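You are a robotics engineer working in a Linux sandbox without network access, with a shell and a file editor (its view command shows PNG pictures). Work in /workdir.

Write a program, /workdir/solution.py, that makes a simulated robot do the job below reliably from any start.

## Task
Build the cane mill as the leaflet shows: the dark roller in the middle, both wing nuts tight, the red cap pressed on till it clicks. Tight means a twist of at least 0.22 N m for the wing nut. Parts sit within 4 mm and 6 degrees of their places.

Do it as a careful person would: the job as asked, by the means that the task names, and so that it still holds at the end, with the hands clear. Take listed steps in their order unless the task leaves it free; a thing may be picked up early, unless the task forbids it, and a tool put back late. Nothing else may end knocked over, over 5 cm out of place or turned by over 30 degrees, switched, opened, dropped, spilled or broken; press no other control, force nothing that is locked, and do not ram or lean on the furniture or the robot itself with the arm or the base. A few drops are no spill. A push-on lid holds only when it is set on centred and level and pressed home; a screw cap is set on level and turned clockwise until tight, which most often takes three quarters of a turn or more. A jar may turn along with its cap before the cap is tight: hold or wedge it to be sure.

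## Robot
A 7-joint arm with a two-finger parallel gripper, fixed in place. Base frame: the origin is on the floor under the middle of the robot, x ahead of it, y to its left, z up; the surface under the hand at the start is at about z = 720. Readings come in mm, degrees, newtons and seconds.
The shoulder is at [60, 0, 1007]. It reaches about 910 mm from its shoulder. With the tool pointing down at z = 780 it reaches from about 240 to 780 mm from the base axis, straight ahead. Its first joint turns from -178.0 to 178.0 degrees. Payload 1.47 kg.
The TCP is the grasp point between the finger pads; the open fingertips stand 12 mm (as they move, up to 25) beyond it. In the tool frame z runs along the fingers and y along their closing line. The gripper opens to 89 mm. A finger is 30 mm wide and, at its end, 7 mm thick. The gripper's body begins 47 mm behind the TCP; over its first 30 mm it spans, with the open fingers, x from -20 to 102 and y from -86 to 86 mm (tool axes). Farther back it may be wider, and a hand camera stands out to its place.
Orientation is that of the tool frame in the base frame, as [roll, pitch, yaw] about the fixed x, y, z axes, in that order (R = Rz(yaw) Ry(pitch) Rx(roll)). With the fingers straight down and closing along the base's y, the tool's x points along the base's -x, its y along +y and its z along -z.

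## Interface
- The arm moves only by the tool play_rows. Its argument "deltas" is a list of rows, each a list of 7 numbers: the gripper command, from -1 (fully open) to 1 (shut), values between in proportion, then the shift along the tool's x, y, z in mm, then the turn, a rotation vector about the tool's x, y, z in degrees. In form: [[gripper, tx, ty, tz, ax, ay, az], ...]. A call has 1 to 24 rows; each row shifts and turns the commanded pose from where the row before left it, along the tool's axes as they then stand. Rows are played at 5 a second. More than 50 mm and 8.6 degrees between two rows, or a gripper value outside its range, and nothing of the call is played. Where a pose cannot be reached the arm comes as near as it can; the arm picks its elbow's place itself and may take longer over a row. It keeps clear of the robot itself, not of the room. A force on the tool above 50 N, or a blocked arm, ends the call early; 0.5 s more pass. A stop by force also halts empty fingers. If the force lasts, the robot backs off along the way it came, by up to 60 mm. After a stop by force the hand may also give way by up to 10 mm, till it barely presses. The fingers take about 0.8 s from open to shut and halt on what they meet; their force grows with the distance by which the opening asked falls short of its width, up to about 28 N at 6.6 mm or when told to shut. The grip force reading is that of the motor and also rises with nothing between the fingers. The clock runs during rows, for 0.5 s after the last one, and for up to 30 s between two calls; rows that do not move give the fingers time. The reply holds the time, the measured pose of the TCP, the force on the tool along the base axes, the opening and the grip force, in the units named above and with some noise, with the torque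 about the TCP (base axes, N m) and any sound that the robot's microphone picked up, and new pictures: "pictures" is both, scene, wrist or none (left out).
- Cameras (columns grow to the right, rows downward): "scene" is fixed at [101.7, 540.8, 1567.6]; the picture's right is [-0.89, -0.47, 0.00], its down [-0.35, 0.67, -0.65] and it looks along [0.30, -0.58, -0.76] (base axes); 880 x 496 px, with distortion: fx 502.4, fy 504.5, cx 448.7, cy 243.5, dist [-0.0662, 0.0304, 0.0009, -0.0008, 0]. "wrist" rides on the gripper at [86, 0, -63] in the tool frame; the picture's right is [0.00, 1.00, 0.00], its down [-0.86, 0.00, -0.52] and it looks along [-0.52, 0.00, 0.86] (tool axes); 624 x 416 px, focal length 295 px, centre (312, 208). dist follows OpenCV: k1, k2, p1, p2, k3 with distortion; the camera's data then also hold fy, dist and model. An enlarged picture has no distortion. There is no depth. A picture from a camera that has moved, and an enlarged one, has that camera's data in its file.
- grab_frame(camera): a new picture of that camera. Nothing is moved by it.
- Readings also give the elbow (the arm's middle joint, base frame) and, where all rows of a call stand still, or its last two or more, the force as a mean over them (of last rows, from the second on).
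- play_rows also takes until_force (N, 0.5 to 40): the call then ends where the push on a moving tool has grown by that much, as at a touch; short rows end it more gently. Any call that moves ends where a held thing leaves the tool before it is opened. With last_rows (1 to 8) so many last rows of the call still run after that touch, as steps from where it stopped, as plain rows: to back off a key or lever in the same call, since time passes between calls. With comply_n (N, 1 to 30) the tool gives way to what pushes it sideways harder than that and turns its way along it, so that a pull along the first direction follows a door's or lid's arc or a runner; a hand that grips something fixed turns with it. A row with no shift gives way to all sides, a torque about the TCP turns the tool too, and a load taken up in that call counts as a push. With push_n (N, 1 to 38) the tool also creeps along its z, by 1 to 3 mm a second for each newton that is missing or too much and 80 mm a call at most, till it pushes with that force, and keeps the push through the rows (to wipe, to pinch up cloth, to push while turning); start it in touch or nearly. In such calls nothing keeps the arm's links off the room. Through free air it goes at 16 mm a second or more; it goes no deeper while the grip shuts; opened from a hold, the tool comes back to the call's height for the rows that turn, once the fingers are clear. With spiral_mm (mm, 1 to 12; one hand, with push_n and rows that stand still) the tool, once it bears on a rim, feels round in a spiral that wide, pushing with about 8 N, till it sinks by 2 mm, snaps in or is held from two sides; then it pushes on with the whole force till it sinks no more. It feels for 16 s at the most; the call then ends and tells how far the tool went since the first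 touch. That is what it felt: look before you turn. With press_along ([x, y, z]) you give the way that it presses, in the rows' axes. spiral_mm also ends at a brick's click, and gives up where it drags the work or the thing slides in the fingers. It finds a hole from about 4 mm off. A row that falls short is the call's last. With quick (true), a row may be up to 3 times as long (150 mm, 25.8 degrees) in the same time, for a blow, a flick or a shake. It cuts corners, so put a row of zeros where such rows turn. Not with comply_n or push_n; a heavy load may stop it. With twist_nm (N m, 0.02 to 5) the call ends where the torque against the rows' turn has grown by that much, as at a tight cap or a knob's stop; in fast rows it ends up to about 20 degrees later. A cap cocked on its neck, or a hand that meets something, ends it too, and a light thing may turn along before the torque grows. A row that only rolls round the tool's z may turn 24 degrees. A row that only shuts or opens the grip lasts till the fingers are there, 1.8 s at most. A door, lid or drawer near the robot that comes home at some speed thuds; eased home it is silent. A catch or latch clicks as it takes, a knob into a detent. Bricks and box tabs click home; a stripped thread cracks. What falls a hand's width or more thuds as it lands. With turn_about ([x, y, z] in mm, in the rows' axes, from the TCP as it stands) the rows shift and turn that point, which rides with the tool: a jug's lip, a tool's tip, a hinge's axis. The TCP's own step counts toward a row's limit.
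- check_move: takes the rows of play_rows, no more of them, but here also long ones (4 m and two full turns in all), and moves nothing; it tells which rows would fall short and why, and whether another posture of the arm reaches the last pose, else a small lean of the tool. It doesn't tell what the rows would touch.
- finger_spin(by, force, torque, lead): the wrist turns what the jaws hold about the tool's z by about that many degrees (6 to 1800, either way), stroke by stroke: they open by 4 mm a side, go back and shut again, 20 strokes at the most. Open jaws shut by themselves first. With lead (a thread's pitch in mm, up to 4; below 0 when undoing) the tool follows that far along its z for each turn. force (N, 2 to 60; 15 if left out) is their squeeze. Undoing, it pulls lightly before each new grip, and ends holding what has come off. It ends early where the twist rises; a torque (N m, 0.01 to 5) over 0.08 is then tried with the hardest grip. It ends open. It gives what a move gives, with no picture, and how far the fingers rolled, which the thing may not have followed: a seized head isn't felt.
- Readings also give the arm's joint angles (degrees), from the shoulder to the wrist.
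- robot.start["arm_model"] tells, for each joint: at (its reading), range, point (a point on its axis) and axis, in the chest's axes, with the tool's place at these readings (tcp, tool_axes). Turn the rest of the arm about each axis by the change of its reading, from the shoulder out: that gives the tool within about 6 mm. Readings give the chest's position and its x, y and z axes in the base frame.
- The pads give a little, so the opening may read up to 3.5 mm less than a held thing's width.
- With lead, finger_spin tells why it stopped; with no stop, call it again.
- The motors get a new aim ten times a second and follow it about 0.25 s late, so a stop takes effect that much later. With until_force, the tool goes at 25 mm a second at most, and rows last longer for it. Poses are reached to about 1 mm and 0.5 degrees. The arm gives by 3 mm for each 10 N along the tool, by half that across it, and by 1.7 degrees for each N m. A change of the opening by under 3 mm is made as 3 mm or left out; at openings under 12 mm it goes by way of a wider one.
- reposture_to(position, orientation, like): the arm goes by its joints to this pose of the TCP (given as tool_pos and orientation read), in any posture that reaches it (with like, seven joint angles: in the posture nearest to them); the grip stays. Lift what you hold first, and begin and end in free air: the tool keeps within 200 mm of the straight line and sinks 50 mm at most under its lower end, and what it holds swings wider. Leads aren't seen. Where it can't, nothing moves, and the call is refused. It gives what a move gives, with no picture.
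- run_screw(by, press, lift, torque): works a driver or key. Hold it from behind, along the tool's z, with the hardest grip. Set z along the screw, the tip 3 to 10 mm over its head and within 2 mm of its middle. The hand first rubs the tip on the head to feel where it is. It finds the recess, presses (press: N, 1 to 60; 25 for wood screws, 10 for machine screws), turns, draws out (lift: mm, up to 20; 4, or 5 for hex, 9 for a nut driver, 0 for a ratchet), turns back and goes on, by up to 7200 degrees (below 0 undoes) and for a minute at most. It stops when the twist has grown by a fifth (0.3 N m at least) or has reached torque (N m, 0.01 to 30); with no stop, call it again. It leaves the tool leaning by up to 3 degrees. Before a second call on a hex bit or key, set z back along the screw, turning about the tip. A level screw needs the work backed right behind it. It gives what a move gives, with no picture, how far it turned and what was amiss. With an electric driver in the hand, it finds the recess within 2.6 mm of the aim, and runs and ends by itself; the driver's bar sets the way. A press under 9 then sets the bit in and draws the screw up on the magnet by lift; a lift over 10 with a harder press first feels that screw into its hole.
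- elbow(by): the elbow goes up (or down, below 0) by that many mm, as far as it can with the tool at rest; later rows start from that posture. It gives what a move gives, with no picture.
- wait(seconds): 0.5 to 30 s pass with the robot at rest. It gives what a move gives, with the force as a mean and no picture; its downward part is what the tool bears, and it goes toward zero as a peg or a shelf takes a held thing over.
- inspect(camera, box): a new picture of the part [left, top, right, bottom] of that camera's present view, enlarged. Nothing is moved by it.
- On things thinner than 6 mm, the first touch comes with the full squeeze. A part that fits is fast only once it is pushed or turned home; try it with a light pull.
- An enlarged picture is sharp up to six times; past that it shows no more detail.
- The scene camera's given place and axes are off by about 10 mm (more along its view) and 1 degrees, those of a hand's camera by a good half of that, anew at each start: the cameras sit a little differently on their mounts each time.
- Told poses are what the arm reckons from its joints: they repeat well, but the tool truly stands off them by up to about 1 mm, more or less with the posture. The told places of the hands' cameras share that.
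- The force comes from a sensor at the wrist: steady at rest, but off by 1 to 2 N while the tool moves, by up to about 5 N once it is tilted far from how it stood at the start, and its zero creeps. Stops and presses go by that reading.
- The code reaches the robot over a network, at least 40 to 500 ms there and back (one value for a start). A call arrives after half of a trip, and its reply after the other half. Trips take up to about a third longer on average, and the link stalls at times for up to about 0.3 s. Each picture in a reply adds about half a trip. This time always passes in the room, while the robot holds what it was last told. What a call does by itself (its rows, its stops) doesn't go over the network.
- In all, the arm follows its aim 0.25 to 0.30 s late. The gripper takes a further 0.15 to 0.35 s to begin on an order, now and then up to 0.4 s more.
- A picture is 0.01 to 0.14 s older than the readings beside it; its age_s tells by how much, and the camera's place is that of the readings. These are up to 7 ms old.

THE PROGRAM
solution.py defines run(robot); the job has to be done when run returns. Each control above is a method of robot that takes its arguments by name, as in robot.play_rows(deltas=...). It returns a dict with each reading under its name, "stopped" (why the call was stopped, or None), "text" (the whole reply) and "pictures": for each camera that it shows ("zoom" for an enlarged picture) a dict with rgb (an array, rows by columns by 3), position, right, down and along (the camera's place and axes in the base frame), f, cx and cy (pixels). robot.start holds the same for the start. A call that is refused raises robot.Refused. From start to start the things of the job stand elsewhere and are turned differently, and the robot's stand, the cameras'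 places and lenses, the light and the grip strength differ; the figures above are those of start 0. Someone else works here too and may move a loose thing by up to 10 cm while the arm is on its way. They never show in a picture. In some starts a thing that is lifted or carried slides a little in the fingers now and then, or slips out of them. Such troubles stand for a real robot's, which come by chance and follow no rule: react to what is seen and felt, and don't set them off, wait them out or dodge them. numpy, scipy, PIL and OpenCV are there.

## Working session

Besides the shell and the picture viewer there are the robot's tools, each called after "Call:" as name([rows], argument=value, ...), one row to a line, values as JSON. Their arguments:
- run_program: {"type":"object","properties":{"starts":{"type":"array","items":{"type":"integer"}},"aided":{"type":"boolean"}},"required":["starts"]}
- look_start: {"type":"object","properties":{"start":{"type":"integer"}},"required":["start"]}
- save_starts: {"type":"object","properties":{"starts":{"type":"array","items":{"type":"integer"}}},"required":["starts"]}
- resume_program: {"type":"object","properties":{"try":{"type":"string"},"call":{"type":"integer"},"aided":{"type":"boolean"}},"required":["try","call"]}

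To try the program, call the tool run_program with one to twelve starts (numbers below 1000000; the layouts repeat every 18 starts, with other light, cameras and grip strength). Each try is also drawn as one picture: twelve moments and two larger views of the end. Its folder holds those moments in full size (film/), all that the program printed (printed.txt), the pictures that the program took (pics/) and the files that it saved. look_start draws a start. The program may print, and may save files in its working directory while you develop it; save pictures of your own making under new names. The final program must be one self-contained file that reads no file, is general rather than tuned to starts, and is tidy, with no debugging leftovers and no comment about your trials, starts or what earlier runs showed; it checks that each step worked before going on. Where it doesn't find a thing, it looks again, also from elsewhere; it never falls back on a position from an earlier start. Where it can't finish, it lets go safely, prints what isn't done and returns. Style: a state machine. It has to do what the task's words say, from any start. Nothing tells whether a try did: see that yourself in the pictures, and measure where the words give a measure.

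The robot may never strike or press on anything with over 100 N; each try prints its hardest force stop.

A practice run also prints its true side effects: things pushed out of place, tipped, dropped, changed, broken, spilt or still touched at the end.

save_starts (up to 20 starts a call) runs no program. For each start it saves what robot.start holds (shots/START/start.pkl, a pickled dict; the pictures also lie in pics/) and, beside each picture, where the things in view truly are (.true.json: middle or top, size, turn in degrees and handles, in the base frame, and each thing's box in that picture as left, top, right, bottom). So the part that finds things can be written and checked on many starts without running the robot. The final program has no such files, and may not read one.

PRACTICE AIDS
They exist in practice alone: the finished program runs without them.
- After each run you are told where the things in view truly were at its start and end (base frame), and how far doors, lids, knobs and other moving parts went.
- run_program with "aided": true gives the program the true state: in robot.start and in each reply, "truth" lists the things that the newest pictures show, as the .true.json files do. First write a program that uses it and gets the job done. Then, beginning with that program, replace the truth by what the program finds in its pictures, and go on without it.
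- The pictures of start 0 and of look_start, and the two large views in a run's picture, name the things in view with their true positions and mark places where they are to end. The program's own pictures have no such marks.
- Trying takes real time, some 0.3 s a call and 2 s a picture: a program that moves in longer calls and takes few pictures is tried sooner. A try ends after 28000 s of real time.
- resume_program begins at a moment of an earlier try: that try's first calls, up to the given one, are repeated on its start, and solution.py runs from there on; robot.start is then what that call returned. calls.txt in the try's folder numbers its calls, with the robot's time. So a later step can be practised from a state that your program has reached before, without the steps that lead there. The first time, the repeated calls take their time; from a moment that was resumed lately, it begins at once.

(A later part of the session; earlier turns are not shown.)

```bash
cd /workdir/dev; cat src/35_finding*
```

```text
# --------------------------------------------------------------------------------------
# Finding things: colours suggest places, edges confirm them
# --------------------------------------------------------------------------------------

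# Ranges of lightness, warmth and greenness, measured from those of the table.
PAINTS = {
    "table": ((-0.9, 0.4), (-0.09, 0.13), (-0.045, 0.06)),
    "red": ((-1.7, 0.3), (0.55, 2.5), (-2.5, -0.55)),
    "plate": ((-1.5, -0.2), (0.28, 0.8), (-0.55, -0.1)),
    "yellow": ((-1.4, 0.3), (0.1, 0.5), (0.48, 2.5)),
    "brass": ((-1.3, 0.4), (0.1, 0.5), (0.11, 0.5)),
    "wood": ((-0.68, 0.3), (0.14, 0.42), (-0.1, 0.11)),
    "dark": ((-1.5, -0.5), (0.04, 0.32), (-0.17, 0.05)),
    "black": ((-2.5, -0.5), (-0.22, 0.04), (-0.2, 0.0)),
    "steel": ((-0.85, 0.8), (-0.17, 0.2), (-0.3, -0.05)),
    "paper": ((-0.9, 0.6), (-0.15, 0.15), (-0.3, -0.045)),
}
SOFTNESS = (0.06, 0.015, 0.012)
CELL = 4.0
MAP_X, MAP_Y = np.arange(140.0, 920.0, CELL), np.arange(-760.0, 760.0, CELL)
SEARCH_RADIUS = 130.0


def colours(view):
    light, warmth, green_over_blue = cv2.split(view.tones)
    return cv2.merge([light, warmth, green_over_blue - warmth])


def warp_to_map(view, image, z):
    """A picture as it falls on the map's cells at the level z."""
    cells = np.array([[CELL, 0, MAP_X[0]], [0, CELL, MAP_Y[0]], [0, 0, z], [0, 0, 1]])
    lens = np.array([[view.f, 0, view.centre[0]], [0, view.f, view.centre[1]], [0, 0, 1]])
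    return cv2.warpPerspective(image, lens @ (inverse(view.camera) @ cells)[:3],
                               (len(MAP_X), len(MAP_Y)), flags=cv2.INTER_LINEAR | cv2.WARP_INVERSE_MAP)


def cells_near(point, radius):
    return np.hypot(*np.meshgrid(MAP_X - point[0], MAP_Y - point[1])) < radius


def table_hue(views):
    """The commonest hue in the middle of the workplace."""
    x, y = np.meshgrid(MAP_X, MAP_Y)
    middle = (np.abs(x - 480) < 170) & (np.abs(y) < 400)
    tones = np.vstack([warp_to_map(v, colours(v), TABLE)[middle] for v in views])
    return np.median(tones[tones[:, 0] > np.median(tones[tones[:, 0] > 3, 0]), 1:], axis=0)


def best_views(views, shape, T, others=(), most=4, least=0.0):
    """The views that show most of a shape, the sharper ones first."""
    shown = np.array([v.shows(shape, T, others) for v in views])
    usable = np.flatnonzero(shown > max(0.6 * shown.max(), least))
    ranks = [-shown[i] - 0.05 * views[i].scale(T[:3, 3]) for i in usable]
    return [views[i] for i in usable[np.argsort(ranks)][:most]]


class Finder:
    """Looks for things in a set of views; what it knows already is left out of the search."""

    def __init__(self, views, hue, known=(), table=None):
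        self.views, self.known, self.maps = views, [], {}
        self.paints = [self._paints(v, hue) for v in views]
        self.free = [dict.fromkeys(PAINTS, 1 - v.silhouette(finger_shape(v.opening, 4.0), v.tool))
                     for v in views]
        self.table = self._table_outline() if table is None else table
        corners = np.round((self.table - (MAP_X[0], MAP_Y[0])) / CELL).astype(np.int32)
        self.on_table = cv2.fillConvexPoly(np.zeros((len(MAP_Y), len(MAP_X)), np.uint8), corners, 1) > 0
        for thing in known:
            self.explain(thing)

    @staticmethod
    def _paints(view, hue):
        """For each paint, how well each pixel fits it (0 to 255), judged by the table round it."""
        coarse = colours(view)[4::8, 4::8]
        bare = np.all(np.abs(coarse[..., 1:] - hue) < (0.09, 0.035), axis=2)
        bare &= coarse[..., 0] > coarse[..., 0].mean() - 0.3
        usual = np.array([np.median(coarse[bare, 0] if bare.any() else coarse[..., 0]), *hue], np.float32)
        near = cv2.GaussianBlur(np.float32(np.dstack([coarse - usual, bare]) * bare[..., None]),
                                (0, 0), view.f / 90)
        ground = cv2.resize(usual + near[..., :3] / (near[..., 3:] + 0.1), view.rgb.shape[1::-1])
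        tones, shares = cv2.split(colours(view) - ground), {}
        for paint, ranges in PAINTS.items():
            inside = np.minimum.reduce([np.minimum(tone - low, high - tone) / soft
                                        for tone, (low, high), soft in zip(tones, ranges, SOFTNESS)])
            shares[paint] = np.uint8(255 * np.clip(0.5 + inside / 4, 0, 1))
        return shares

    def _table_outline(self):
        bare = cv2.morphologyEx(np.uint8(self.level("table", TABLE) > 0.5), cv2.MORPH_OPEN, np.ones((5, 5)))
        labels, count = ndimage.label(bare)
        if not count:
            raise Trouble("the table was not seen")
        cells = np.argwhere(labels == np.argmax(np.bincount(labels.ravel())[1:]) + 1)[:, ::-1]
        return cv2.boxPoints(cv2.minAreaRect(np.float32(cells))) * CELL + (MAP_X[0], MAP_Y[0])

    def explain(self, thing):
        """Leave a thing's own paints, and those that may be taken for them, out of the search."""
        self.known.append(thing)
        alike = {"wood": {"dark", "brass"}, "yellow": {"brass", "wood"}, "brass": {"wood", "dark"},
                 "black": {"steel"}, "steel": {"black"}, "plate": {"dark"}, "paper": set(PAINTS)}
        for view, free in zip(self.views, self.free):
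            for own in {s.paint for s in thing.kind.shape.solids}:
                covered = cv2.dilate(view.silhouette(*thing.body, own), np.ones((5, 5), np.uint8))
                for paint in {own, *alike.get(own, ())}:
                    free[paint] = free[paint] & ~covered
        self.maps.clear()

    def level(self, paint, z, blobs=False):
        """For each cell at the level z, the share of the views in which it has this paint.

        With blobs, whatever is wider than a part is left out.
        """
        if (paint, z) not in self.maps:
            total = sum(warp_to_map(v, cv2.merge([p[paint] * f[paint], 255 * f[paint]]), z) / np.float32(255)
                        for v, p, f in zip(self.views, self.paints, self.free))
            self.maps[paint, z] = total[..., 0] / (total[..., 1] + 0.15)
        share = self.maps[paint, z]
        return cv2.morphologyEx(share, cv2.MORPH_TOPHAT, np.ones((17, 17))) if blobs else share

    def colour_scores(self, kind, R, yaws):
        """How well level cuts through a resting thing match the colours, by yaw and cell."""
        shape = kind.shape
        T, reach = resting(shape, R), int(shape.radius / CELL) + 4
        ticks = np.arange(-reach, reach + 1) * CELL
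        grid = np.stack(np.meshgrid(ticks, ticks), -1).reshape(-1, 2)
        scores, weight = np.zeros((len(yaws), len(MAP_Y), len(MAP_X)), np.float32), 0
        for z in [z for z in TABLE + np.array([3, 10, 20, 36, 55, 75]) if z < heights((shape, T))[1]]:
            points = apply(inverse(T), np.c_[grid, np.full(len(grid), z)])
            away = shape.distance(points).reshape(len(ticks), -1)
            rim = (away > 3) & (away < 10)
            for paint in {s.paint for s in shape.solids}:
                cut = Shape([s for s in shape.solids if s.paint == paint]).distance(points, holes=True)
                cut = cut.reshape(away.shape) < 0.5
                if cut.any():
                    kernel = np.float32(cut - 0.6 * rim * cut.sum() / rim.sum())
                    share = self.level(paint, z, blobs=kind in (NUTS, STRAINERS))
                    for score, yaw in zip(scores, yaws):
                        spin = cv2.getRotationMatrix2D((reach, reach), -yaw, 1)
                        score += cv2.filter2D(share, -1, cv2.warpAffine(kernel, spin, kernel.shape))
                    weight += cut.sum()
        return scores / weight

    def guesses(self, kind, rests, region, most):
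        """Likely poses on the table, as (colour score, pose), in groups that share a place."""
        options = []
        for R in rests:
            period = kind.period if abs(R[2, 2]) > 0.99 else 360
            yaws = np.arange(0, period if period > 90 else 1, max(7.5, 600 / kind.shape.radius))
            if kind is MILL:        # its spout faces the robot
                yaws = np.arange(-40.0, 41.0, 4.0)
            scores = self.colour_scores(kind, R, yaws) * region
            options.append((R, scores.max(0), yaws[scores.argmax(0)]))
        best, groups = np.max([o[1] for o in options], axis=0), []
        while len(groups) < most and best.max() > 0.1:
            peak = np.unravel_index(best.argmax(), best.shape)
            near = cells_near((MAP_X[peak[1]], MAP_Y[peak[0]]), max(24.0, 0.5 * kind.shape.radius))
            group = []
            for R, scores, yaws in options:
                row, column = cell = np.unravel_index((scores * near).argmax(), best.shape)
                if scores[cell] > 0.65 * best[peak]:
                    T = resting(kind.shape, turn(UP * yaws[cell]) @ R, MAP_X[column], MAP_Y[row])
                    group.append((float(scores[cell]), T))
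                scores[near] = 0
            groups.append(group)
            best[near] = 0
        return groups

    def blobs(self, kind, region, most):
        """The middles of the clearest blobs of a kind's paint, at any height."""
        levels = TABLE + np.arange(3.0, 200.0, 6.0)
        volume = np.array([self.level(kind.paint, z, blobs=True) ** 2 for z in levels])
        volume = ndimage.gaussian_filter(volume, 1.5, mode="nearest") * region
        found = []
        while len(found) < most and volume.max() > 0.06:
            level, row, column = np.unravel_index(volume.argmax(), volume.shape)
            point = np.array([MAP_X[column], MAP_Y[row], levels[level]])
            free = min([point[2] - TABLE] + [t.kind.shape.nearest(apply(inverse(t.pose), [point]), 99)
                                             for t in self.known])
            if -3 < free < kind.shape.radius:
                found.append(point)
                volume[:, cells_near(point, 40)] = 0
            volume[max(level - 4, 0):level + 5, cells_near(point, 24)] = 0
        return found

    def fitness(self, kind, views, poses, blur):
        """For poses turned any way: how well a sketch of the thing lies on edges, round its paint."""
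        directions, sketches = kind.shape.sketches
        body, total = Shape([s for s in kind.shape.solids if s.paint == kind.paint]), 0
        inner = np.random.default_rng(0).uniform(body.corners.min(0), body.corners.max(0), (600, 3))
        inner = inner[body.distance(inner, holes=True) < 0][:30]
        R, origins = poses[:, :3, :3], poses[:, :3, 3]
        for view in views:
            eyes = np.einsum("nji,nj->ni", R, view.camera[:3, 3] - origins) - kind.shape.middle
            sketch = sketches[directions.query(unit(eyes))[1]]
            total += view.edge_scores(sketch[..., :3], sketch[..., 3:], poses, blur * view.scale(origins[0]))
            uv = view.project(inner @ R.transpose(0, 2, 1) + origins[:, None])
            total += sample(self.paints[self.views.index(view)][kind.paint], uv).mean((1, 2)) / 500
        return total

    def anyhow(self, kind, point):
        """Likely poses for a thing near a point, which may lie on or lean against something else."""
        shape, dice = kind.shape, np.random.default_rng(0)
        views = best_views(self.views, shape, pose(point - shape.middle), [t.body for t in self.known], 3)
        if len(views) < 2:
            return []
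        R = Rotation.random(2000, random_state=dice).as_matrix()
        middles = point + dice.normal(size=(len(R), 3)) * shape.radius / 4
        for blur, keep in ((5, 2000), (5, 1000), (4, 500), (4, 300), (3, 200), (3, 120), (2, 80), (2, 50), (2, 16)):
            step = dice.normal(size=(len(R), 8 + 3000 // len(R), 6)) * blur * 0.7
            step[:, 0] = 0
            poses = np.tile(np.eye(4), (*step.shape[:2], 1, 1))
            swing = turn(step[..., 3:].reshape(-1, 3) * 60 / shape.radius).reshape(*step.shape[:2], 3, 3)
            poses[..., :3, :3] = swing @ R[:, None]
            poses[..., :3, 3] = middles[:, None] + step[..., :3] - poses[..., :3, :3] @ shape.middle
            scores = self.fitness(kind, views, poses.reshape(-1, 4, 4), blur).reshape(step.shape[:2])
            best = poses[np.arange(len(R)), scores.argmax(1)][np.argsort(-scores.max(1))[:keep]]
            R, middles = best[:, :3, :3], best[:, :3, :3] @ shape.middle + best[:, :3, 3]
        return [(1.0, turned(T, T[:3, 0] * 180, middle) if kind.reversible and T[2, 2] < 0 else T)
                for T, middle in zip(best, middles)]

    def confirm(self, kind, T, views, on_table):
        """Lay a guess on the edges. Returns the pose and the share of its outline that is there."""
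        shape, others = kind.shape, [t.body for t in self.known]
        support = 0.0
        if on_table:
            if abs(T[2, 2]) > 0.99 and kind.period in (0, 90):
                yaws = np.arange(0, max(kind.period, 1), 7.5)
            else:
                yaws = np.linspace(-1, 1, 7) * max(4.0, 500 / shape.radius)
            span = max(10.0, shape.radius / 10)
            T = search_pose(views, shape, T, span, span / 5, yaws, others)
            T, support = fit_pose(views, shape, T, (3, 3, 0, 0, 0, 4), others, reach=span / 5)
        if kind.grips:      # a loose part may lean on something
            free, free_support = fit_pose(views, shape, T, (3, 3, 4, 5, 5, 4), others, reach=3.5)
            if free_support > support + 0.05 and self.borne((shape, free)):
                return free, free_support - 0.03
        return T, support

    def borne(self, body):
        """Whether a body rests on the table or on something known."""
        low = heights(body)[0] - TABLE
        return abs(low) < 3 or low > 0 and any(gap(body, t.body, 3) < 3 for t in self.known)

    def clashes(self, thing):
        """Whether a thing would lie in one that is known."""
        points = apply(thing.pose, thing.kind.shape.edges[::5, :3])
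        return any(np.mean(t.kind.shape.distance(apply(inverse(t.pose), points), holes=True) < -1.5) > 0.1
                   or t.kind is thing.kind and np.linalg.norm(t.middle - thing.middle) < 18
                   for t in self.known)

    def rate(self, kind, group, on_table=True):
        """Score the guesses for one place; the one that accounts for more edges counts for more."""
        others = [t.body for t in self.known]
        views = best_views(self.views, kind.shape, group[0][1], others) if group else []
        if not views:
            return []
        fits = [self.confirm(kind, T, views, on_table) for _, T in group]
        edges = np.array([1 + sum(len(v.outline(kind.shape, T, others, 5000)[0]) for v in views) for T, _ in fits])
        return [(0.45 + (support - 0.45) * share + min(colour - 0.3, 0)
                 + 0.03 * (abs(T[2, 2] - kind.rests[0][2, 2]) < 0.05), Thing(kind, T))
                for (colour, _), (T, support), share in zip(group, fits, edges / edges.max())]

    def find(self, kind, count, rests, near=None, seats=(), least=0.58):
        """Up to so many things of a kind, which are known from then on.

        Near a given point, things are also looked for that do not lie on the table.
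        Seats are poses off the table that are likely for other reasons.
        """
        region = self.on_table if near is None else self.on_table & cells_near(near, SEARCH_RADIUS)
        seats = [*seats, *(t.pose @ pose(UP * 4.6) for t in self.known if t.kind is BLOCK and kind is STRAINERS)]
        seats = [[(1.0, T)] for T in seats if (region & cells_near(T[:2, 3], 20)).any()]
        groups, ranked, sure = seats + self.guesses(kind, rests, region, count + 3), [], 0
        for group in sorted(groups, key=lambda g: -max(colour for colour, _ in g)):
            if sure < count:
                bonus = 0.1 * any(group is seat for seat in seats)
                rated = [(score + bonus, thing) for score, thing in self.rate(kind, group)]
                ranked += [r for r in rated if not self.clashes(r[1])]
                sure += any(r[0] > 0.77 and r in ranked for r in rated)
        if sure < count and near is not None and kind.grips:
            for point in self.blobs(kind, region, 2):
                ranked += self.rate(kind, self.anyhow(kind, point), on_table=False)
        found = []
        for score, thing in sorted(ranked, key=lambda r: -r[0]):
            if len(found) < count and score > least and not self.clashes(thing):
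                found.append(thing)
                self.explain(thing)
        return found


def find_leaflet(views, mill):
    """The leaflet leans on its stand somewhere behind the mill."""
    T = search_pose(views, LEAFLET, mill.pose @ pose((170, 0, 0)), 140, 8, (-12, -8, -4, 0, 4, 8, 12))
    T = search_pose(views, LEAFLET, T, 16, 3, (-3, -2, -1, 0, 1, 2, 3))
    return Thing(SHEET, fit_pose(views, LEAFLET, T, (4, 4, 0, 0, 0, 2), reach=4)[0])


def calibrate(views, mill):
    """How the camera really sits on the hand and where the mill is, from close views of its base.

    Returns the camera's pose on the hand, the mill's pose and how much of its outline is there.
    """
    spread = np.array([6, 6, 6, 0.7, 0.7, 0.7, 10, 10, 1])

    def poses(unknowns):
        return (nudged(hand_eye, np.eye(3), hand_eye[:3, 3], unknowns[:6]),
                nudged(mill, np.eye(3), mill[:3, 3], np.r_[unknowns[6:8], 0, 0, 0, unknowns[8]]))

    def in_camera(unknowns, view):
        camera, base = poses(unknowns)
        return inverse(view.tool @ camera) @ base

    def misfit(unknowns):
        errors = [(v.pixels(apply(in_camera(unknowns, v), marks)) - uv).ravel() / v.scale(mill[:3, 3])
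                  for v, uv in zip(views, seen)]
        return np.concatenate([*errors, unknowns / spread])

    hand_eye, marks = views[0].hand_eye, np.c_[rect(-30, 30, -70, 70), np.full(4, 40)]
    for span, lifts in ((26, range(-24, 25, 8)), (10, range(-8, 9, 4))):
        seen = []
        for view in views:      # each view for itself first: the told camera may be far off
            view.hand_eye, ray = hand_eye, unit(view.camera[:3, 3] - mill[:3, 3])
            starts = [search_pose([view], BASE, shifted(mill, ray * lift), span, 2, (-2, 0, 2))
                      for lift in lifts]
            T = best_of([view], BASE, mill, starts, 2)[1]
            T, _ = fit_pose([view], BASE, T, (3, 3, 5, 0.5, 0.5, 1), reach=3)
            seen.append(view.project(apply(T, marks)))
        hand_eye, mill = poses(least_squares(misfit, np.zeros(len(spread)), loss="cauchy").x)
    for reach in (2.0, 0.8):
        for view in views:
            view.hand_eye = hand_eye
        sightings = [(v, *v.outline(BASE, mill), functools.partial(in_camera, view=v)) for v in views]
        unknowns, support = settle_on_edges(sightings, spread, reach)
        hand_eye, mill = poses(unknowns)
    return hand_eye, mill, float(np.mean(support))
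```

```bash
cd /workdir/dev; cat src/40_arm* src/45_planning*
```

```text
# --------------------------------------------------------------------------------------
# The arm
# --------------------------------------------------------------------------------------

SHOULDER = np.array([60.0, 0.0, 1007.0])
FULL_OPENING = 88.8
TOOL_DOWN = np.diag([-1.0, 1.0, -1.0])


def polar_pose(azimuth, radius, z, lean_out, lean_left, spin):
    """A tool pose about the shoulder. With no spin the camera is on the outer side."""
    around = turn(UP * azimuth)
    R = around @ turn((lean_left, -lean_out, 0)) @ turn(UP * (180 - spin)) @ TOOL_DOWN
    return pose(around @ (radius, 0, z) + SHOULDER * (1, 1, 0), R)


def polar_of(T):
    out = T[:3, 3] - SHOULDER
    R = turn(UP * -heading(out)) @ T[:3, :3]
    lean = unit(np.cross(-UP, R[:, 2])) * angle_between(-UP, R[:, 2])
    spin = wrap(-heading(turn(-lean) @ R[:, 0]))
    return np.array([heading(out), np.hypot(*out[:2]), T[2, 3], -lean[1], lean[0], spin])


def between(a, b, step=40.0, turn_step=8.0):
    """Poses on the straight way from a (left out) to b."""
    shift, rotvec = b[:3, 3] - a[:3, 3], turn_of(b[:3, :3] @ a[:3, :3].T)
    count = int(np.ceil(max(np.linalg.norm(shift) / step, np.linalg.norm(rotvec) / turn_step, 1)))
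    return [pose(a[:3, 3] + t * shift, turn(t * rotvec) @ a[:3, :3])
            for t in np.arange(1, count + 1) / count]


def round_about(a, b, step=40.0, turn_step=7.0):
    """Poses from a (left out) round the shoulder to b, never across the wrist's end stop."""
    ends = polar_of(a), polar_of(b)
    fine = [polar_pose(*p) for p in np.linspace(*ends, 9)]
    need = max(max(np.linalg.norm(q[:3, 3] - p[:3, 3]) / step,
                   np.linalg.norm(turn_of(p[:3, :3].T @ q[:3, :3])) / turn_step)
               for p, q in zip(fine, fine[1:]))
    return [polar_pose(*p) for p in np.linspace(*ends, int(8 * need) + 2)[1:]]


class Kinematics:
    """Joint angles for tool poses, with the elbow kept up."""

    def __init__(self, start):
        model, chest = start["arm_model"], start["chest position"]
        self.at, self.axes = np.array(model["at"]), unit(model["axis"])
        self.points = np.add(model["point"], chest)
        self.tool = pose(np.add(model["tcp"], chest), np.array(model["tool_axes"]).T)
        self.low, self.high = (np.array(model["range"]) + (2, -2)).T
        self.low[[1, 3]] = -53, 25      # not leaning far back, nor stretched

    def forward(self, q):
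        """Tool poses, and the joints' points and axes, for rows of joint angles."""
        T, points, axes = np.tile(np.eye(4), (len(q), 1, 1)), [], []
        for point, axis, angles in zip(self.points, self.axes, (q - self.at).T):
            points.append(T[:, :3, :3] @ point + T[:, :3, 3])
            axes.append(T[:, :3, :3] @ axis)
            joint = np.tile(np.eye(4), (len(q), 1, 1))
            joint[:, :3, :3] = turn(angles[:, None] * axis)
            joint[:, :3, 3] = point - joint[:, :3, :3] @ point
            T = T @ joint
        return T @ self.tool, np.stack(points, 1), np.stack(axes, 1)

    def solve(self, poses, near=None, margin=1.0):
        """Joint angles, the joints' points, and whether each pose is reached, off the joints' ends."""
        poses = np.asarray(poses)
        q = np.array([(p[0], 20, 0, 100, 0, 60 - p[3], p[5]) if near is None else near
                      for p in map(polar_of, poses)])
        ease = np.array([1, 1, 0.15, 1, 1, 1, 1])
        for _ in range(25):
            q = np.clip(q, self.low + 8 * margin, self.high - 8 * margin * (np.arange(7) != 3))
            T, points, axes = self.forward(q)
            error = np.c_[(poses[:, :3, 3] - T[:, :3, 3]) / 300,
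                          np.radians(turn_of(poses[:, :3, :3] @ T[:, :3, :3].transpose(0, 2, 1)))]
            if np.abs(error).max() < 1e-3:
                break
            J = np.concatenate([np.cross(axes, T[:, None, :3, 3] - points) / 300, axes], axis=2)
            J = J * ease[:, None]
            gain = np.linalg.solve(J.transpose(0, 2, 1) @ J + 1e-3 * np.eye(6), error[..., None])
            step = np.degrees(J @ gain)[..., 0] * ease
            q = q + step / np.maximum(1, np.abs(step).max(1, keepdims=True) / 20)
        return q, points, np.abs(error).max(1) < 4e-3


class Arm:
    """The robot's controls, in terms of tool poses."""

    def __init__(self, robot):
        self.robot, self.reply = robot, robot.start
        self.kinematics = Kinematics(robot.start)
        self.hand_eye = NOMINAL_HAND_EYE
        self.aim, self.jaws = self.tool, FULL_OPENING       # the pose and the opening asked
        self.adrift = False     # whether the robot has changed the aim by itself, to keep a push
        self.clicked = False

    @property
    def tool(self):
        R = Rotation.from_euler("xyz", self.reply["orientation"], degrees=True).as_matrix()
        return pose(self.reply["tool_pos"], R)

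    @property
    def opening(self):
        return self.reply["width"]

    @property
    def force(self):
        return np.array(self.reply["contact_force"])

    @property
    def twist(self):
        """The torque against a clockwise turn about the upright."""
        return self.reply["wrist_torque"][2]

    @property
    def joints(self):
        return np.array(self.reply["joint angles"])

    def call(self, control, **arguments):
        try:
            self.reply = getattr(self.robot, control)(**arguments)
        except self.robot.Refused as refusal:
            raise Trouble(f"{control} was refused: {refusal}") from None
        heard = self.reply["text"].partition("heard:")[2].partition("\n")[0]
        self.clicked |= "click" in heard or "snap" in heard
        return self.reply["stopped"]

    def step_to(self, goal):
        """The row that takes the aim to a pose. The robot counts in tenths of a mm; so does the aim."""
        step = inverse(self.aim) @ goal
        shift, rotvec = np.round(step[:3, 3], 1), np.round(turn_of(step[:3, :3]), 2)
        self.aim = self.aim @ pose(shift, turn(rotvec))
        return [*shift.tolist(), *rotvec.tolist()]

    def follow(self, poses, rest=0, **options):
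        """Move through poses and rest for some rows; returns why it was stopped, if it was."""
        goals, grip = [*poses, *[None] * rest], 1 - 2 * self.jaws / FULL_OPENING
        for first in range(0, len(goals), 24):
            path, rows = [self.aim], []
            for goal in goals[first:first + 24]:
                rows.append([grip, *([0.0] * 6 if goal is None else self.step_to(goal))])
                path.append(self.aim)
            self.aim = path[0]
            stopped = self.call("play_rows", deltas=rows, **options)
            self.aim = path[-1]
            if stopped and "row's line" in stopped:
                fine = [T for a, b in zip(path, path[1:]) for T in between(a, b, 0.5, 0.5)]
                self.aim = min(fine, key=lambda T: sum(self.miss(T)))
            elif stopped or "push_n" in options:
                self.aim, self.adrift = self.tool, not stopped
            elif self.adrift and np.linalg.norm(self.force) < 2:
                self.aim, self.adrift = self.tool, False
            if stopped:
                return stopped
        return None

    def move(self, goal, step=40.0, rest=0, **options):
        return self.follow(between(self.aim, goal, step), rest, **options)

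    def miss(self, goal):
        """How far (mm, degrees) the tool is from a pose."""
        return (float(np.linalg.norm(goal[:3, 3] - self.tool[:3, 3])),
                float(np.linalg.norm(turn_of(goal[:3, :3].T @ self.tool[:3, :3]))))

    def set_jaws(self, opening):
        self.jaws = float(np.clip(opening, 0.0, FULL_OPENING))
        self.follow([], rest=3)

    def reposture(self, goal, joints=None):
        """Go by the joints to a pose high above the table, with the elbow up."""
        joints = self.kinematics.solve([goal])[0][0] if joints is None else joints
        angles = Rotation.from_matrix(goal[:3, :3]).as_euler("xyz", degrees=True)
        try:
            stopped = self.call("reposture_to", position=goal[:3, 3].tolist(), orientation=angles.tolist(),
                                like=joints.tolist())
        except Trouble:
            return self.follow(round_about(self.aim, goal), rest=2)
        self.aim = self.tool if stopped else goal
        return stopped

    def look(self, window=None):
        """A view from the hand's camera, enlarged to a window of its picture if one is given."""
        if window is None:
            picture = self.robot.grab_frame(camera="wrist")["pictures"]["wrist"]
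        else:
            box_ = [int(round(v)) for v in window]
            picture = self.robot.inspect(camera="wrist", box=box_)["pictures"]["zoom"]
        return View(picture, self.hand_eye, self.opening)

    def look_at(self, points, margin=12.0):
        """A view enlarged to some points, with a margin (mm) round them."""
        lens = self.robot.start["pictures"]["wrist"]
        size = np.array(lens["rgb"].shape[1::-1])
        seen = apply(inverse(self.tool @ self.hand_eye), points)
        scale = lens["f"] / np.maximum(seen[:, 2:], 30.0)
        uv = (lens["cx"], lens["cy"]) + seen[:, :2] * scale
        low, high = (uv - margin * scale).min(0).clip(0, size), (uv + margin * scale).max(0).clip(0, size)
        span = size * np.clip(((high - low) / size).max(), 1 / 5, 1)
        corner = np.clip((low + high - span) / 2, 0, size - span)
        return self.look([*corner, *(corner + span)])


# --------------------------------------------------------------------------------------
# Planning: where the hand fits, and how to hold a part
# --------------------------------------------------------------------------------------

HOVER = 90.0            # the hand comes straight down on a part from this height
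STEEPEST = 61.0         # the most that the tool may lean
LEAN_COST = 0.06        # for each degree


@dataclass(eq=False)
class Hold:
    """A way to hold a part: the tool's pose in the part's frame."""
    grip: Grip
    tool: np.ndarray
    cost: float
    straight: bool          # fit to build the part in with


@dataclass(eq=False)
class Way:
    """How the tool leaves a pose: straight up to a corner, and on to a pose over everything."""
    corner: np.ndarray
    top: np.ndarray
    joints: np.ndarray      # at the top


@dataclass(eq=False)
class Plan:
    """Take a thing with the tool at pick, and let go of it with the tool at drop."""
    thing: Thing
    hold: Hold
    pick: np.ndarray
    opening: float
    drop: np.ndarray
    cost: float


@functools.lru_cache(maxsize=None)
def holds(kind):
    found = []
    swings = [0, 180] + [s * t for s in SIDES for t in (10, 20, 33, 45, 57, 70, 80, 90, 105, 123, 135, 150)]
    for rank, grip in enumerate(kind.grips):
        inward = -UP if grip.across[2] == 0 else Y
        frame = np.c_[np.cross(grip.across, inward), grip.across, inward]
        phases = range(0, kind.period or 1, 15 if grip.round else 180)
        for phase, swing, bite, side in itertools.product(phases, swings, grip.bites, (0, 6, -6, 11, -11)):
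            if side == 0 or swing % 90:
                tool = (pose(grip.at, turn(UP * phase) @ frame @ turn(Y * swing))
                        @ pose((side, 0, bite - fingertip(grip.width))))
                cost = 2 * min(rank, 1) + 0.4 * (grip.bites[0] - bite) + 0.15 * abs(side)
                found.append(Hold(grip, tool, cost, rank == 0 and swing == 0))
    return found


def copies(T, period):
    """The poses that come to the same for a thing with this period."""
    return [T @ pose(yaw=yaw) for yaw in range(0, 360, period or 15)]


def leans(hold, places):
    """How far the tool leans with a hold on a part at each place; endless if it is too far or too low."""
    upward = (places @ hold.tool)[:, 2]
    angles = np.degrees(np.arccos(np.clip(-upward[:, 2], -1, 1)))
    lowest = (upward[:, :3] @ finger_shape(hold.grip.width).corners.T).min(1) + upward[:, 3]
    return np.where((angles < STEEPEST) & (lowest > TABLE + 1.1), angles, np.inf)


class World:
    """The things on the table, and the room that they leave for the arm."""

    def __init__(self, kinematics):
        self.kinematics, self.things, self.table = kinematics, [], None
        self.failed_holds = []
        self.picks = {}         # by thing and hold, as far as they have been worked out

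    def all(self, kind):
        return [t for t in self.things if t.kind is kind]

    def loose(self, kind=None):
        return [t for t in self.things if t.kind.grips and not t.built_in and kind in (None, t.kind)]

    def movable(self):
        return [t for t in self.things if not t.built_in and t.kind not in (MILL, SHEET)]

    def missing(self):
        return [k for k in (STAND, BLOCK, *PARTS) if len(self.all(k)) < k.count]

    def without(self, *things):
        return [t for t in self.things if t not in things]

    @staticmethod
    def clearance(body, things, most):
        return min([most] + [gap(body, t.body, most) for t in things])

    def posture(self, tools, near, margin):
        """Joint angles for poses that follow each other, with the wrist and forearm clear; or None."""
        near = self.kinematics.solve(tools[:1])[0][0] if near is None else near
        angles, joints, reached = self.kinematics.solve(tools, near, margin)
        if not reached.all() or np.abs(np.diff(angles, axis=0)).max(initial=0) > 45:
            return None
        line = np.vstack([np.r_[np.linspace(j[3], j[5], 12), np.linspace(j[5], apply(tool, UP * -190), 5)]
                          for j, tool in zip(joints, tools)])
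        room = 65 + 10 * margin
        if line[:, 2].min() < TABLE + room or any(
                t.kind.shape.nearest(apply(inverse(t.pose), line), room) < room for t in self.things):
            return None
        return angles

    def ceiling(self):
        """The level over which the arm may go by its joints, sinking as it may."""
        return max([TABLE + 160] + [heights(t.body)[1] for t in self.things if t.kind is not SHEET]) + 65

    def vantage(self, point, out, left):
        """A tool pose over everything from which the camera sees a point, looking so far out and left."""
        azimuth, radius = polar_of(pose(point))[:2]
        z = self.ceiling() + 20
        out = np.clip(out, *np.degrees(np.arctan2((radius - 620, radius - 400), z + 95 - point[2])))
        tool = polar_pose(azimuth, 0, 0, 31 + out, left, 0)
        camera = tool @ NOMINAL_HAND_EYE
        tool = shifted(tool, point - camera[:3, 3])
        return shifted(tool, camera[:3, 2] * (z - tool[2, 3]) / camera[2, 2])

    def way_up(self, tool, rise, things, load=None, near=None, margin=1.0):
        """A way from a pose, straight up by rise at least; load is a body in the tool's frame.

        Plans keep a margin, which may be given up when they are carried out.
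        """
        bodies = [(finger_shape(40.0), pose()), (hand_shape(FULL_OPENING), pose())] + [load] * bool(load)
        full = max(rise, self.ceiling() - min(heights((shape, tool @ T))[0] for shape, T in bodies))
        azimuth, radius, z, *attitude = polar_of(tool)
        radii = sorted({float(np.clip(radius, 300, 600)), 600, 540, 470, 400}, key=lambda r: abs(r - radius))
        for r, up in itertools.product(radii, (full, (full + rise) / 2, rise)):
            corner, top = shifted(tool, UP * up), polar_pose(azimuth, r, z + full, *attitude)
            angles = self.posture([tool, *between(tool, corner, 60), *between(corner, top, 60)], near, margin)
            if angles is not None and all(self.clearance((shape, at @ T), things, 12) >= 7 + 5 * margin
                                          for at in between(corner, top, 20) for shape, T in bodies):
                return Way(corner, top, angles[-1])
        return None

    def crowding(self, tool, openings, part, things):
        """A cost for how tight it is for the hand round a part (a body) and over it; None if it does not fit."""
        fixed = [t for t in things if t.built_in or t.kind is MILL]
        loose = [t for t in things if t not in fixed]
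        hand, cost = hand_shape(max(openings)), 0.0
        if heights((hand, tool))[0] < TABLE + 6 or gap((hand, tool), (ROBOT_COLUMN, pose()), 30) < 30:
            return None
        if gap((hand, tool), part, 4) < 4 or gap((finger_shape(min(openings) + 3), tool), part, 0.3) < 0.3:
            return None
        limits = [(hand, fixed, 3, 20), (hand, loose, 4, 20)]
        for fingers in map(finger_shape, openings):
            limits += [(fingers, fixed, 0.8, 4), (fingers, loose, 1.5, 8)]
            if heights((fingers, tool))[0] < TABLE + 1.1:
                return None
        for shape, near, least, ample in limits:
            room = self.clearance((shape, tool), near, ample)
            if room < least:
                return None
            cost += 2 * (1 - room / ample) ** 2
        for z in range(15, 200, 20):
            if any(self.clearance((shape, shifted(tool, UP * z)), near, least) < least
                   for shape, near, least, _ in limits):
                return None
        return cost

    def best_pose(self, kind, hold, places, things, plays, rise):
        """The cheapest (cost, tool, opening) for a hold on a part at one of the places, or None."""
        costs = LEAN_COST * leans(hold, places)
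        places, costs = places[np.isfinite(costs)], costs[np.isfinite(costs)]
        if not len(places):
            return None
        tools = places @ hold.tool
        q, _, reached = self.kinematics.solve(tools)
        costs += (q[:, 6] / 150) ** 4 + 2 * (np.abs(q[:, 5]) < 12) + np.where(reached, 0, np.inf)
        best, budget, load = None, np.inf, (kind.shape, inverse(hold.tool))
        for k, (rank, play) in itertools.product(np.argsort(costs), enumerate(plays)):
            if costs[k] + rank < budget:
                openings = hold.grip.width, min(hold.grip.width + 2 * play, FULL_OPENING)
                tight = self.crowding(tools[k], openings, (kind.shape, places[k]), things)
                if tight is None or costs[k] + rank + tight >= budget:
                    continue
                if self.way_up(tools[k], rise, things, load):
                    best = costs[k] + rank + tight, tools[k], openings[1]
                    budget = best[0] - 0.3
                else:
                    costs[k] = np.inf
        return best

    def can_take(self, kind, T, things, straight=False):
        sources = np.array(copies(T, kind.period))
        return any(self.best_pose(kind, hold, sources, things, (4,), HOVER)
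                   for hold in holds(kind) if (hold.straight if straight else hold.grip.lifts))

    def transfer(self, thing, places, rise=HOVER, straight=False, budget=30.0):
        """The cheapest plan that takes a thing to one of the places, or None."""
        kind, others, best = thing.kind, self.without(thing), None
        sources, places = np.array(copies(thing.pose, kind.period)), np.array(places)
        costs = {hold: hold.cost + 3 * self.failed_holds.count(hold)
                 for hold in holds(kind) if (hold.straight if straight else hold.grip.lifts)}
        least = {hold: cost + LEAN_COST * (leans(hold, sources).min() + leans(hold, places).min())
                 for hold, cost in costs.items()}
        for hold in sorted(least, key=least.get):
            if least[hold] >= budget:
                break
            if (thing, hold) not in self.picks:
                self.picks[thing, hold] = self.best_pose(kind, hold, sources, others, (8, 4), HOVER)
            pick = self.picks[thing, hold]
            drop = pick and self.best_pose(kind, hold, places, others, (3.5,), rise)
            if drop and costs[hold] + pick[0] + drop[0] < budget:
                best = Plan(thing, hold, pick[1], pick[2], drop[1], costs[hold] + pick[0] + drop[0])
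                budget = best.cost - 0.5
        return best

    def slide(self, thing):
        """A plan that slides a thing along the table to where it can be lifted, or None."""
        kind, others = thing.kind, self.without(thing)
        sources, room = np.array(copies(thing.pose, kind.period)), self.clearance(thing.body, others, 6) - 1
        picks = [(hold, self.best_pose(kind, hold, sources, others, (8, 4), HOVER)) for hold in holds(kind)
                 if not hold.grip.lifts and not hold.tool[0, 2] and hold not in self.failed_holds]
        picks = sorted(((hold, *pick) for hold, pick in picks if pick), key=lambda p: p[0].cost + p[1])[:6]
        for distance, (x, y) in itertools.product((30, 60, 100, 150) if picks else (), circle(1, sides=12)):
            path = [np.array([x, y, 0]) * d for d in range(10, distance + 1, 10)]
            bodies = [(kind.shape, shifted(thing.pose, d)) for d in path]
            if (min(self.clearance(body, others, 6) for body in bodies) > room
                    and self.from_edge(thing.middle + path[-1]) > 50 and self.can_take(kind, bodies[-1][1], others)):
                for hold, cost, tool, opening in picks:
                    if self.way_up(shifted(tool, path[-1]), HOVER, others) and None not in (
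                            self.crowding(shifted(tool, d), (hold.grip.width, opening), body, others)
                            for d, body in zip(path, bodies)):
                        return Plan(thing, hold, tool, opening, shifted(tool, path[-1]), cost)
        return None

    def from_edge(self, point):
        return cv2.pointPolygonTest(np.float32(self.table), tuple(point[:2]), True)

    def free_spots(self, thing, most=4):
        """Places on the table with much room round them, well within reach."""
        spots = np.array([polar_pose(azimuth, radius, TABLE, 0, 0, 0)[:3, 3]
                          for azimuth in range(-66, 67, 3) for radius in range(350, 620, 20)])
        inside = np.array([self.from_edge(spot) for spot in spots])
        room = np.min([cKDTree(apply(t.pose, t.kind.shape.samples)[:, :2]).query(spots[:, :2])[0]
                       for t in self.without(thing)], axis=0)
        score = np.minimum(np.minimum(room, inside), 140) - 0.02 * np.linalg.norm(spots - thing.middle, axis=1)
        score[np.minimum(room, inside - 20) < thing.kind.shape.radius / 2 + 25] = -np.inf
        chosen = []
        while len(chosen) < most and np.isfinite(score.max()):
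            chosen.append(spots[score.argmax()])
            score[np.linalg.norm(spots - chosen[-1], axis=1) < 100] = -np.inf
        return chosen

    def stages(self, thing):
        """Sets of places from which a thing may be easier to build in, the most promising first."""
        kind, shape, spots = thing.kind, thing.kind.shape, self.free_spots(thing)

        def on_table(*ways):
            for x, y, _ in spots:
                yield [resting(shape, turn(UP * yaw) @ R, x, y) for yaw in range(0, 360, 15) for R in ways]

        def tilted(angle):
            axes = {grip.across for grip in kind.grips if grip.across[2] == 0} | {(int(kind.period > 0), 0, 0)}
            return [turn(np.multiply(axis, s * angle)) for s in SIDES for axis in axes if any(axis)]

        yield from on_table(np.eye(3))
        for holder in self.all(BLOCK):      # the flat strainer is easier to take off the holder's top
            top = heights(holder.body)[1]
            if kind is STRAINERS and thing.middle[2] < top - 3:
                yield [resting(shape, holder.pose[:3, :3] @ turn(UP * yaw) @ R, *holder.middle[:2], top)
                       for yaw in range(0, 360, 90) for R in tilts(90, -90)]
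        if kind.rights and thing.tilt > kind.rights:
            yield from on_table(*tilted(kind.rights))
        yield from on_table(*(tilted(90) if kind.period in (0, 90) else tilts(90, -90)))
        yield from on_table(thing.pose[:3, :3])

    def trapped(self, newcomer):
        """The loose parts that touch the mill, or could not be taken once a newcomer is built in."""
        mill = [t for t in self.things if t.built_in or t.kind is MILL] + [newcomer]
        return [t for t in self.loose() if gap(t.body, newcomer.body, 200) < 200
                and (self.clearance(t.body, mill, 2) < 2 or not self.can_take(t.kind, t.pose, mill))]

    def plan_for(self, step, goal):
        """A plan that builds a part in, or else one that prepares for that; and which it is."""
        self.picks, parts, best = {}, self.loose(step.kind), None
        places = copies(shifted(goal, UP * step.release), 0 if step.kind is NUTS else step.kind.period)
        neighbours = [t for t in self.loose() if t not in parts and self.clearance(t.body, parts, 60) < 60]
        for group in (self.trapped(Thing(step.kind, goal, True)), parts, neighbours):
            for part in (t for t in group if t in parts):
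                best = self.transfer(part, places, step.entries[0] + 15, True, best.cost if best else 12) or best
            if best:
                return best, True
            for stage in itertools.zip_longest(*map(self.stages, group)):
                for part, spots in zip(group, stage):
                    best = spots and self.transfer(part, spots, budget=best.cost if best else 30) or best
                if best:
                    return best, False
            for part in group:
                best = best or self.slide(part)
            if best:
                return best, False
        raise Trouble(f"the {step.kind.name} cannot be taken")
```

```bash
cd /workdir/dev; sed -n 1,280p src/50_job*
```

```text
# --------------------------------------------------------------------------------------
# The job
# --------------------------------------------------------------------------------------

NUT_TORQUE = 0.30       # N m; well over the 0.22 that counts as tight
THREAD_PITCH = 1.25
GIVE = 0.6              # mm by which the arm yields to a newton along the tool
PATIENCE = 16           # new attempts at one step before the job is given up
TILES = ((0, 0, 324, 216), (300, 0, 624, 216), (0, 150, 324, 366), (300, 150, 624, 366))
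NEAR_TILES = ((0, 50, 324, 266), (300, 50, 624, 266))


class State(enum.Enum):
    SURVEY = enum.auto()        # look over the whole table
    SEARCH = enum.auto()        # look closely round a place where a missing thing may be
    CHOOSE = enum.auto()        # plan the next move of a part
    LOCATE = enum.auto()        # look at it again from over it
    PICK = enum.auto()
    SLIDE = enum.auto()         # along the table, out of a tight place
    SET_DOWN = enum.auto()      # on the table, to be taken again in a better way
    SEAT = enum.auto()          # in the mill
    THREAD = enum.auto()        # start a nut on its stud
    TIGHTEN = enum.auto()
    PRESS = enum.auto()
    CHECK = enum.auto()
    RECOVER = enum.auto()
    LAY_DOWN = enum.auto()      # get rid of a part that is badly held
    DONE = enum.auto()


class Job:
    """Builds the mill. Each state is a method that returns the next state or raises Trouble."""

    def __init__(self, robot):
        self.arm = Arm(robot)
        self.world = World(self.arm.kinematics)
        self.steps, self.built = leaflet_steps(), []
        self.hue = self.mill = None
        self.plan, self.building = None, False
        self.goal = None        # where the plan's part is to end
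        self.grasp = None       # the held part's pose in the tool's frame
        self.grip_opening = 0.0
        self.leads, self.searched, self.surveyed, self.sweeps = [], [], False, 0
        self.troubles, self.attempts = [], 0    # in the present step: the states that failed, the plans made

    def run(self, state=State.SURVEY):
        while state is not State.DONE:
            try:
                state = getattr(self, state.name.lower())()
            except (Trouble, ValueError) as trouble:
                print(f"{self.step.name}: {trouble}")
                self.troubles.append(state)
                state = State.RECOVER if len(self.troubles) < PATIENCE + 4 else State.DONE
        left = [step.name for step in self.steps[len(self.built):]]
        print("Not done: " + ", ".join(left) if left else "The mill is built.")

    @property
    def step(self):
        return self.steps[len(self.built)]

    @property
    def part(self):
        return self.plan.thing

    @property
    def held(self):
        """The held part's pose."""
        return self.arm.tool @ self.grasp

    @property
    def holding(self):
        return self.grasp is not None and abs(self.arm.opening - self.grip_opening) < 2.2

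    def bodies(self, *left_out):
        return [t.body for t in self.world.without(*left_out)]

    # ---- moving about

    def go(self, goal, **options):
        stopped = self.arm.move(goal, **options)
        if stopped or self.arm.miss(goal)[0] > 6:
            raise Trouble(f"a move did not arrive ({stopped})")

    def go_high(self, goal, joints=None):
        stopped = self.arm.reposture(goal, joints)
        if stopped:
            raise Trouble(f"a move over the table was stopped ({stopped})")

    def way_up(self, tool, rise, near=None):
        thing = self.part if self.grasp is not None else None
        load = thing and (thing.kind.shape, self.grasp)
        for margin in (1.0, 0.0):
            way = self.world.way_up(tool, rise, self.world.without(thing), load, near, margin)
            if way:
                return way
        raise Trouble("there is no free way for the arm")

    def rise(self, by):
        """Straight up by so much at least, gently at first, and on to a pose over everything."""
        aim = self.arm.aim
        way, clear = self.way_up(aim, by, self.arm.joints), shifted(aim, UP * min(by, 30))
        stopped = self.arm.follow(between(aim, clear, 10) + between(clear, way.corner)
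                                  + between(way.corner, way.top))
        if stopped:
            raise Trouble(f"the way up was stopped ({stopped})")

    def get_clear(self):
        """Up over everything, from wherever the tool is. Returns whether it got there."""
        arm, level = self.arm, self.world.ceiling() + 20
        try:
            self.rise(HOVER * (arm.aim[2, 3] < level))
            return True
        except Trouble:
            return not arm.move(shifted(arm.aim, UP * max(0, level - arm.aim[2, 3])), step=10, until_force=10)

    def come_over(self, tool, height, rise):
        """From over everything to some height over a pose."""
        way, goal = self.way_up(tool, rise), shifted(tool, UP * height)
        self.go_high(way.top, way.joints)
        stopped = self.arm.follow(between(way.top, way.corner) + between(way.corner, goal), rest=2)
        if stopped or self.arm.miss(goal)[0] > 6:
            raise Trouble(f"the way down did not arrive ({stopped})")

    # ---- looking

    def sweep(self):
        """Views of the whole table, from other places each time."""
        views, aside = [], wrap(9 * self.sweeps, 28)
        stations = [((azimuth + aside, 500, 1150, 33), (None, *TILES)) for azimuth in (-56, -28, 0, 28, 56)]
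        stations += [((azimuth + aside, 380, 1100, 8), NEAR_TILES) for azimuth in (48, 16, -16, -48)]
        self.sweeps += 1
        self.arm.set_jaws(FULL_OPENING)
        for station, windows in stations:
            self.go_high(polar_pose(*station, 0, 0))
            views += [self.arm.look(window) for window in windows]
        return views

    def find_mill(self, views):
        """Find the base, and from close views of it, how the camera sits on the hand."""
        arm, self.hue = self.arm, table_hue(views)
        finder = Finder(views, self.hue)
        found = finder.find(MILL, 1, MILL.rests, least=0.2)
        if not found:
            raise Trouble("the mill's base was not found")
        mill = found[0]
        close = best_views(views, BASE, mill.pose, most=3)
        azimuth, radius = polar_of(mill.pose)[:2]
        for z, *attitude in ((260, 0, 0, -125), (200, 0, 0, -40), (260, 15, 12, 40), (200, 0, 0, 110)):
            self.go_high(polar_pose(azimuth, radius - 20, TABLE + 260, *attitude))
            self.go(shifted(arm.aim, UP * (z - 260)), rest=1)
            close += [arm.look_at(apply(mill.pose, BASE.corners)),
                      arm.look_at(apply(mill.pose, [(SLOT_X, 0, 40), (0, 70, 44), (0, -70, 44)]))]
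        self.go(shifted(arm.aim, UP * 60))
        hand_eye, mill.pose, support = calibrate(close, mill.pose)
        if support < 0.55:
            raise Trouble("the mill's base was not seen clearly")
        for view in views:
            view.hand_eye = arm.hand_eye = hand_eye
        self.mill, self.world.table = mill, finder.table
        self.world.things = [mill, find_leaflet([v for v in views if v.f < 1.2 * views[0].f], mill)]

    def forget(self, *things):
        """These things are no longer known; the search for them begins where they were."""
        self.world.things = self.world.without(*things)
        self.leads += [thing.middle for thing in things]

    def moved(self, views, near=None):
        """The loose things (round a point) that the views should show and do not."""
        gone = []
        for thing in self.world.movable():
            if near is None or np.linalg.norm((thing.middle - near)[:2]) < 190:
                others = self.bodies(thing)
                showing = best_views(views, *thing.body, others, most=2, least=0.7)
                if showing and fit_pose(showing, *thing.body, (2, 2, 0, 0, 0, 2), others, reach=3)[1] < 0.4:
                    gone.append(thing)
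        return gone

    def take_stock(self, views, near=None):
        """Find what is missing in new views, and say where to go on."""
        world = self.world
        self.forget(*self.moved(views, near))
        finder = Finder(views, self.hue, world.things, world.table)
        world.things = finder.known
        for kind in world.missing():
            as_laid_out = near is None and not self.built and kind not in (KINGS, PALES)
            seats = [self.goal] if self.building and kind is self.step.kind else []
            finder.find(kind, kind.count - len(world.all(kind)), kind.rests[:1] if as_laid_out else kind.rests,
                        near, seats)
        self.leads += [point for kind in world.missing() for point in finder.blobs(kind, finder.on_table, 2)]
        self.leads = [p for p in self.leads if all(np.linalg.norm((p - q)[:2]) > 45 for q in self.searched)]
        if world.missing() and self.leads and len(self.searched) < (7 if self.surveyed else 3):
            return State.SEARCH
        if world.missing() and not self.surveyed:
            return State.SURVEY
        self.leads, self.searched, self.surveyed = [], [], False
        return State.CHOOSE

    def refit(self, thing, views):
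        """Correct a loose thing's pose from close views, the last of which has to show it."""
        shape, others = thing.kind.shape, self.bodies(thing)
        turns = np.arange(-5, 6) * 110 / shape.radius if thing.kind.period or thing.tilt % 175 > 5 else (0,)
        T = search_pose(views[-1:], shape, thing.pose, 6, 1.0, turns, others)
        fits = [fit_pose(views, shape, T, (2, 2, 0.2, 0.2, 0.2, 4), others)]
        for lift in (0, 6, 12) if fits[0][1] < 0.8 else ():     # it may be perched on something
            start = shifted(T, unit(views[-1].camera[:3, 3] - thing.middle) * lift)
            perched, support = fit_pose(views, shape, start, (3, 3, 3, 4, 4, 4), others, reach=3)
            fits.append((perched, support - 0.05))
        T = max(fits, key=lambda fit: fit[1])[0]
        if shape in SHAFTS:
            T = search_pose(views, SHAFTS[shape], T, 1, 0.5, range(-45, 45, 3), others, axis=T[:3, 2])
        T, support = fit_pose(views[-1:], shape, T, (0.5, 0.5, 0, 0, 0, 0.3), others)
        if support < 0.45:
            raise Trouble(f"the {thing.kind.name} is not where it was")
        change, thing.pose = T @ inverse(thing.pose), T
        return change

    def refit_grasp(self):
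        """Look how the part lies between the fingers, where it may have slid or swung."""
        shape, grip, others = self.part.kind.shape, self.plan.hold.grip, self.bodies(self.part)
        views = [self.arm.look_at(apply(self.held, shape.corners), 12)]
        tool = views[0].tool
        T, across = tool @ self.grasp, tool[:3, 1]
        aside, at = unit(np.cross(across, -UP)), apply(T, grip.at)
        down, swings = np.cross(aside, across), np.arange(-4, 5) * min(5, 120 / shape.radius)
        slips = np.array(list(itertools.product(range(-2, 3), range(-1, 14), swings)))
        poses = [shifted(turned(T, across * angle, at), aside * a + down * d) for a, d, angle in slips]
        T = best_of(views, shape, T, poses, 1.0, others, np.sqrt(np.abs(slips)) @ (0.06, 0.02, 0.03))[1]
        T, support = fit_pose(views, shape, T, (0.3, 1, 0.3, 0.3, 0.5, 3 if grip.round else 0.5), others,
                              axes=np.c_[aside, across, down], about=at)
        if support < 0.4:
            raise Trouble(f"the {self.part.kind.name} was not seen in the hand")
        self.grasp = inverse(tool) @ T
        self.grasp[1, 3] -= apply(self.grasp, grip.at)[1]       # the pads centre it
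        self.part.pose = self.held

    def on_shaft(self):
        """Look at the roller under the held part. Returns the part's place on the roller as that stands."""
        goal = self.goal
        roller = min((t for t in self.built if t.kind in (KINGS, PALES)),
                     key=lambda t: np.linalg.norm(t.pose[:2, 3] - goal[:2, 3]))
        shape, upright = roller.kind.shape, pose((*goal[:2, 3], roller.pose[2, 3]), goal[:3, :3])
        top, others = SHAFTS[shape], self.bodies(roller)
        views = [self.arm.look_at(apply(upright, shape.solids[3].corners), 12)]
        T = search_pose(views, top, upright, 3.5, 0.5, np.arange(-45, 45, 3), others)
        T, support = fit_pose(views, top, T, (1.5, 1.5, 0.3, 0, 0, 5), others, reach=0.7)
        if support < 0.3:
            raise Trouble(f"the {roller.kind.name}'s shaft was not seen")
        spin = wrap(heading(T[:3, 0]) - heading(goal[:3, 0]), 90) * bool(self.part.kind.period)
        return pose((*T[:2, 3], goal[2, 3]), turn(UP * spin) @ goal[:3, :3])

    # ---- handling the held part

    def height(self):
        """How far the held part is over its goal."""
        return self.held[2, 3] - self.goal[2, 3]

    def carry_to(self, T, height, **options):
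        self.go(shifted(T, UP * height) @ inverse(self.grasp), **options)

    def lower(self, place, entries, force, down_to=0.0):
        """Move the held part down over a place, slowly where it may meet something, till it is resisted."""
        levels, end = [self.height()], down_to or -GIVE * force - 1
        while levels[-1] > end:
            near = levels[-1] < 6 or any(-2.5 < levels[-1] - entry < 6 for entry in entries)
            levels.append(max(levels[-1] - (np.clip(force / 3, 1, 2) if near else 5), end))
        path = [shifted(place, UP * z) @ inverse(self.grasp) for z in levels[1:]]
        self.arm.follow(path, rest=2, until_force=force)
        if not self.holding:
            raise Trouble(f"the {self.part.kind.name} left the hand")

    def insert(self, place, entries, down_to, enough):
        """Bring the held part down to some height over a place, feeling for the way where it catches."""
        arm = self.arm
        for attempt in range(len(entries) + 3):
            self.lower(place, entries, 6, down_to)
            stuck = self.height()
            if stuck > max(enough, down_to + 2.5):
                self.lower(place, entries, 9, down_to)
            if self.height() < enough:
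                return
```

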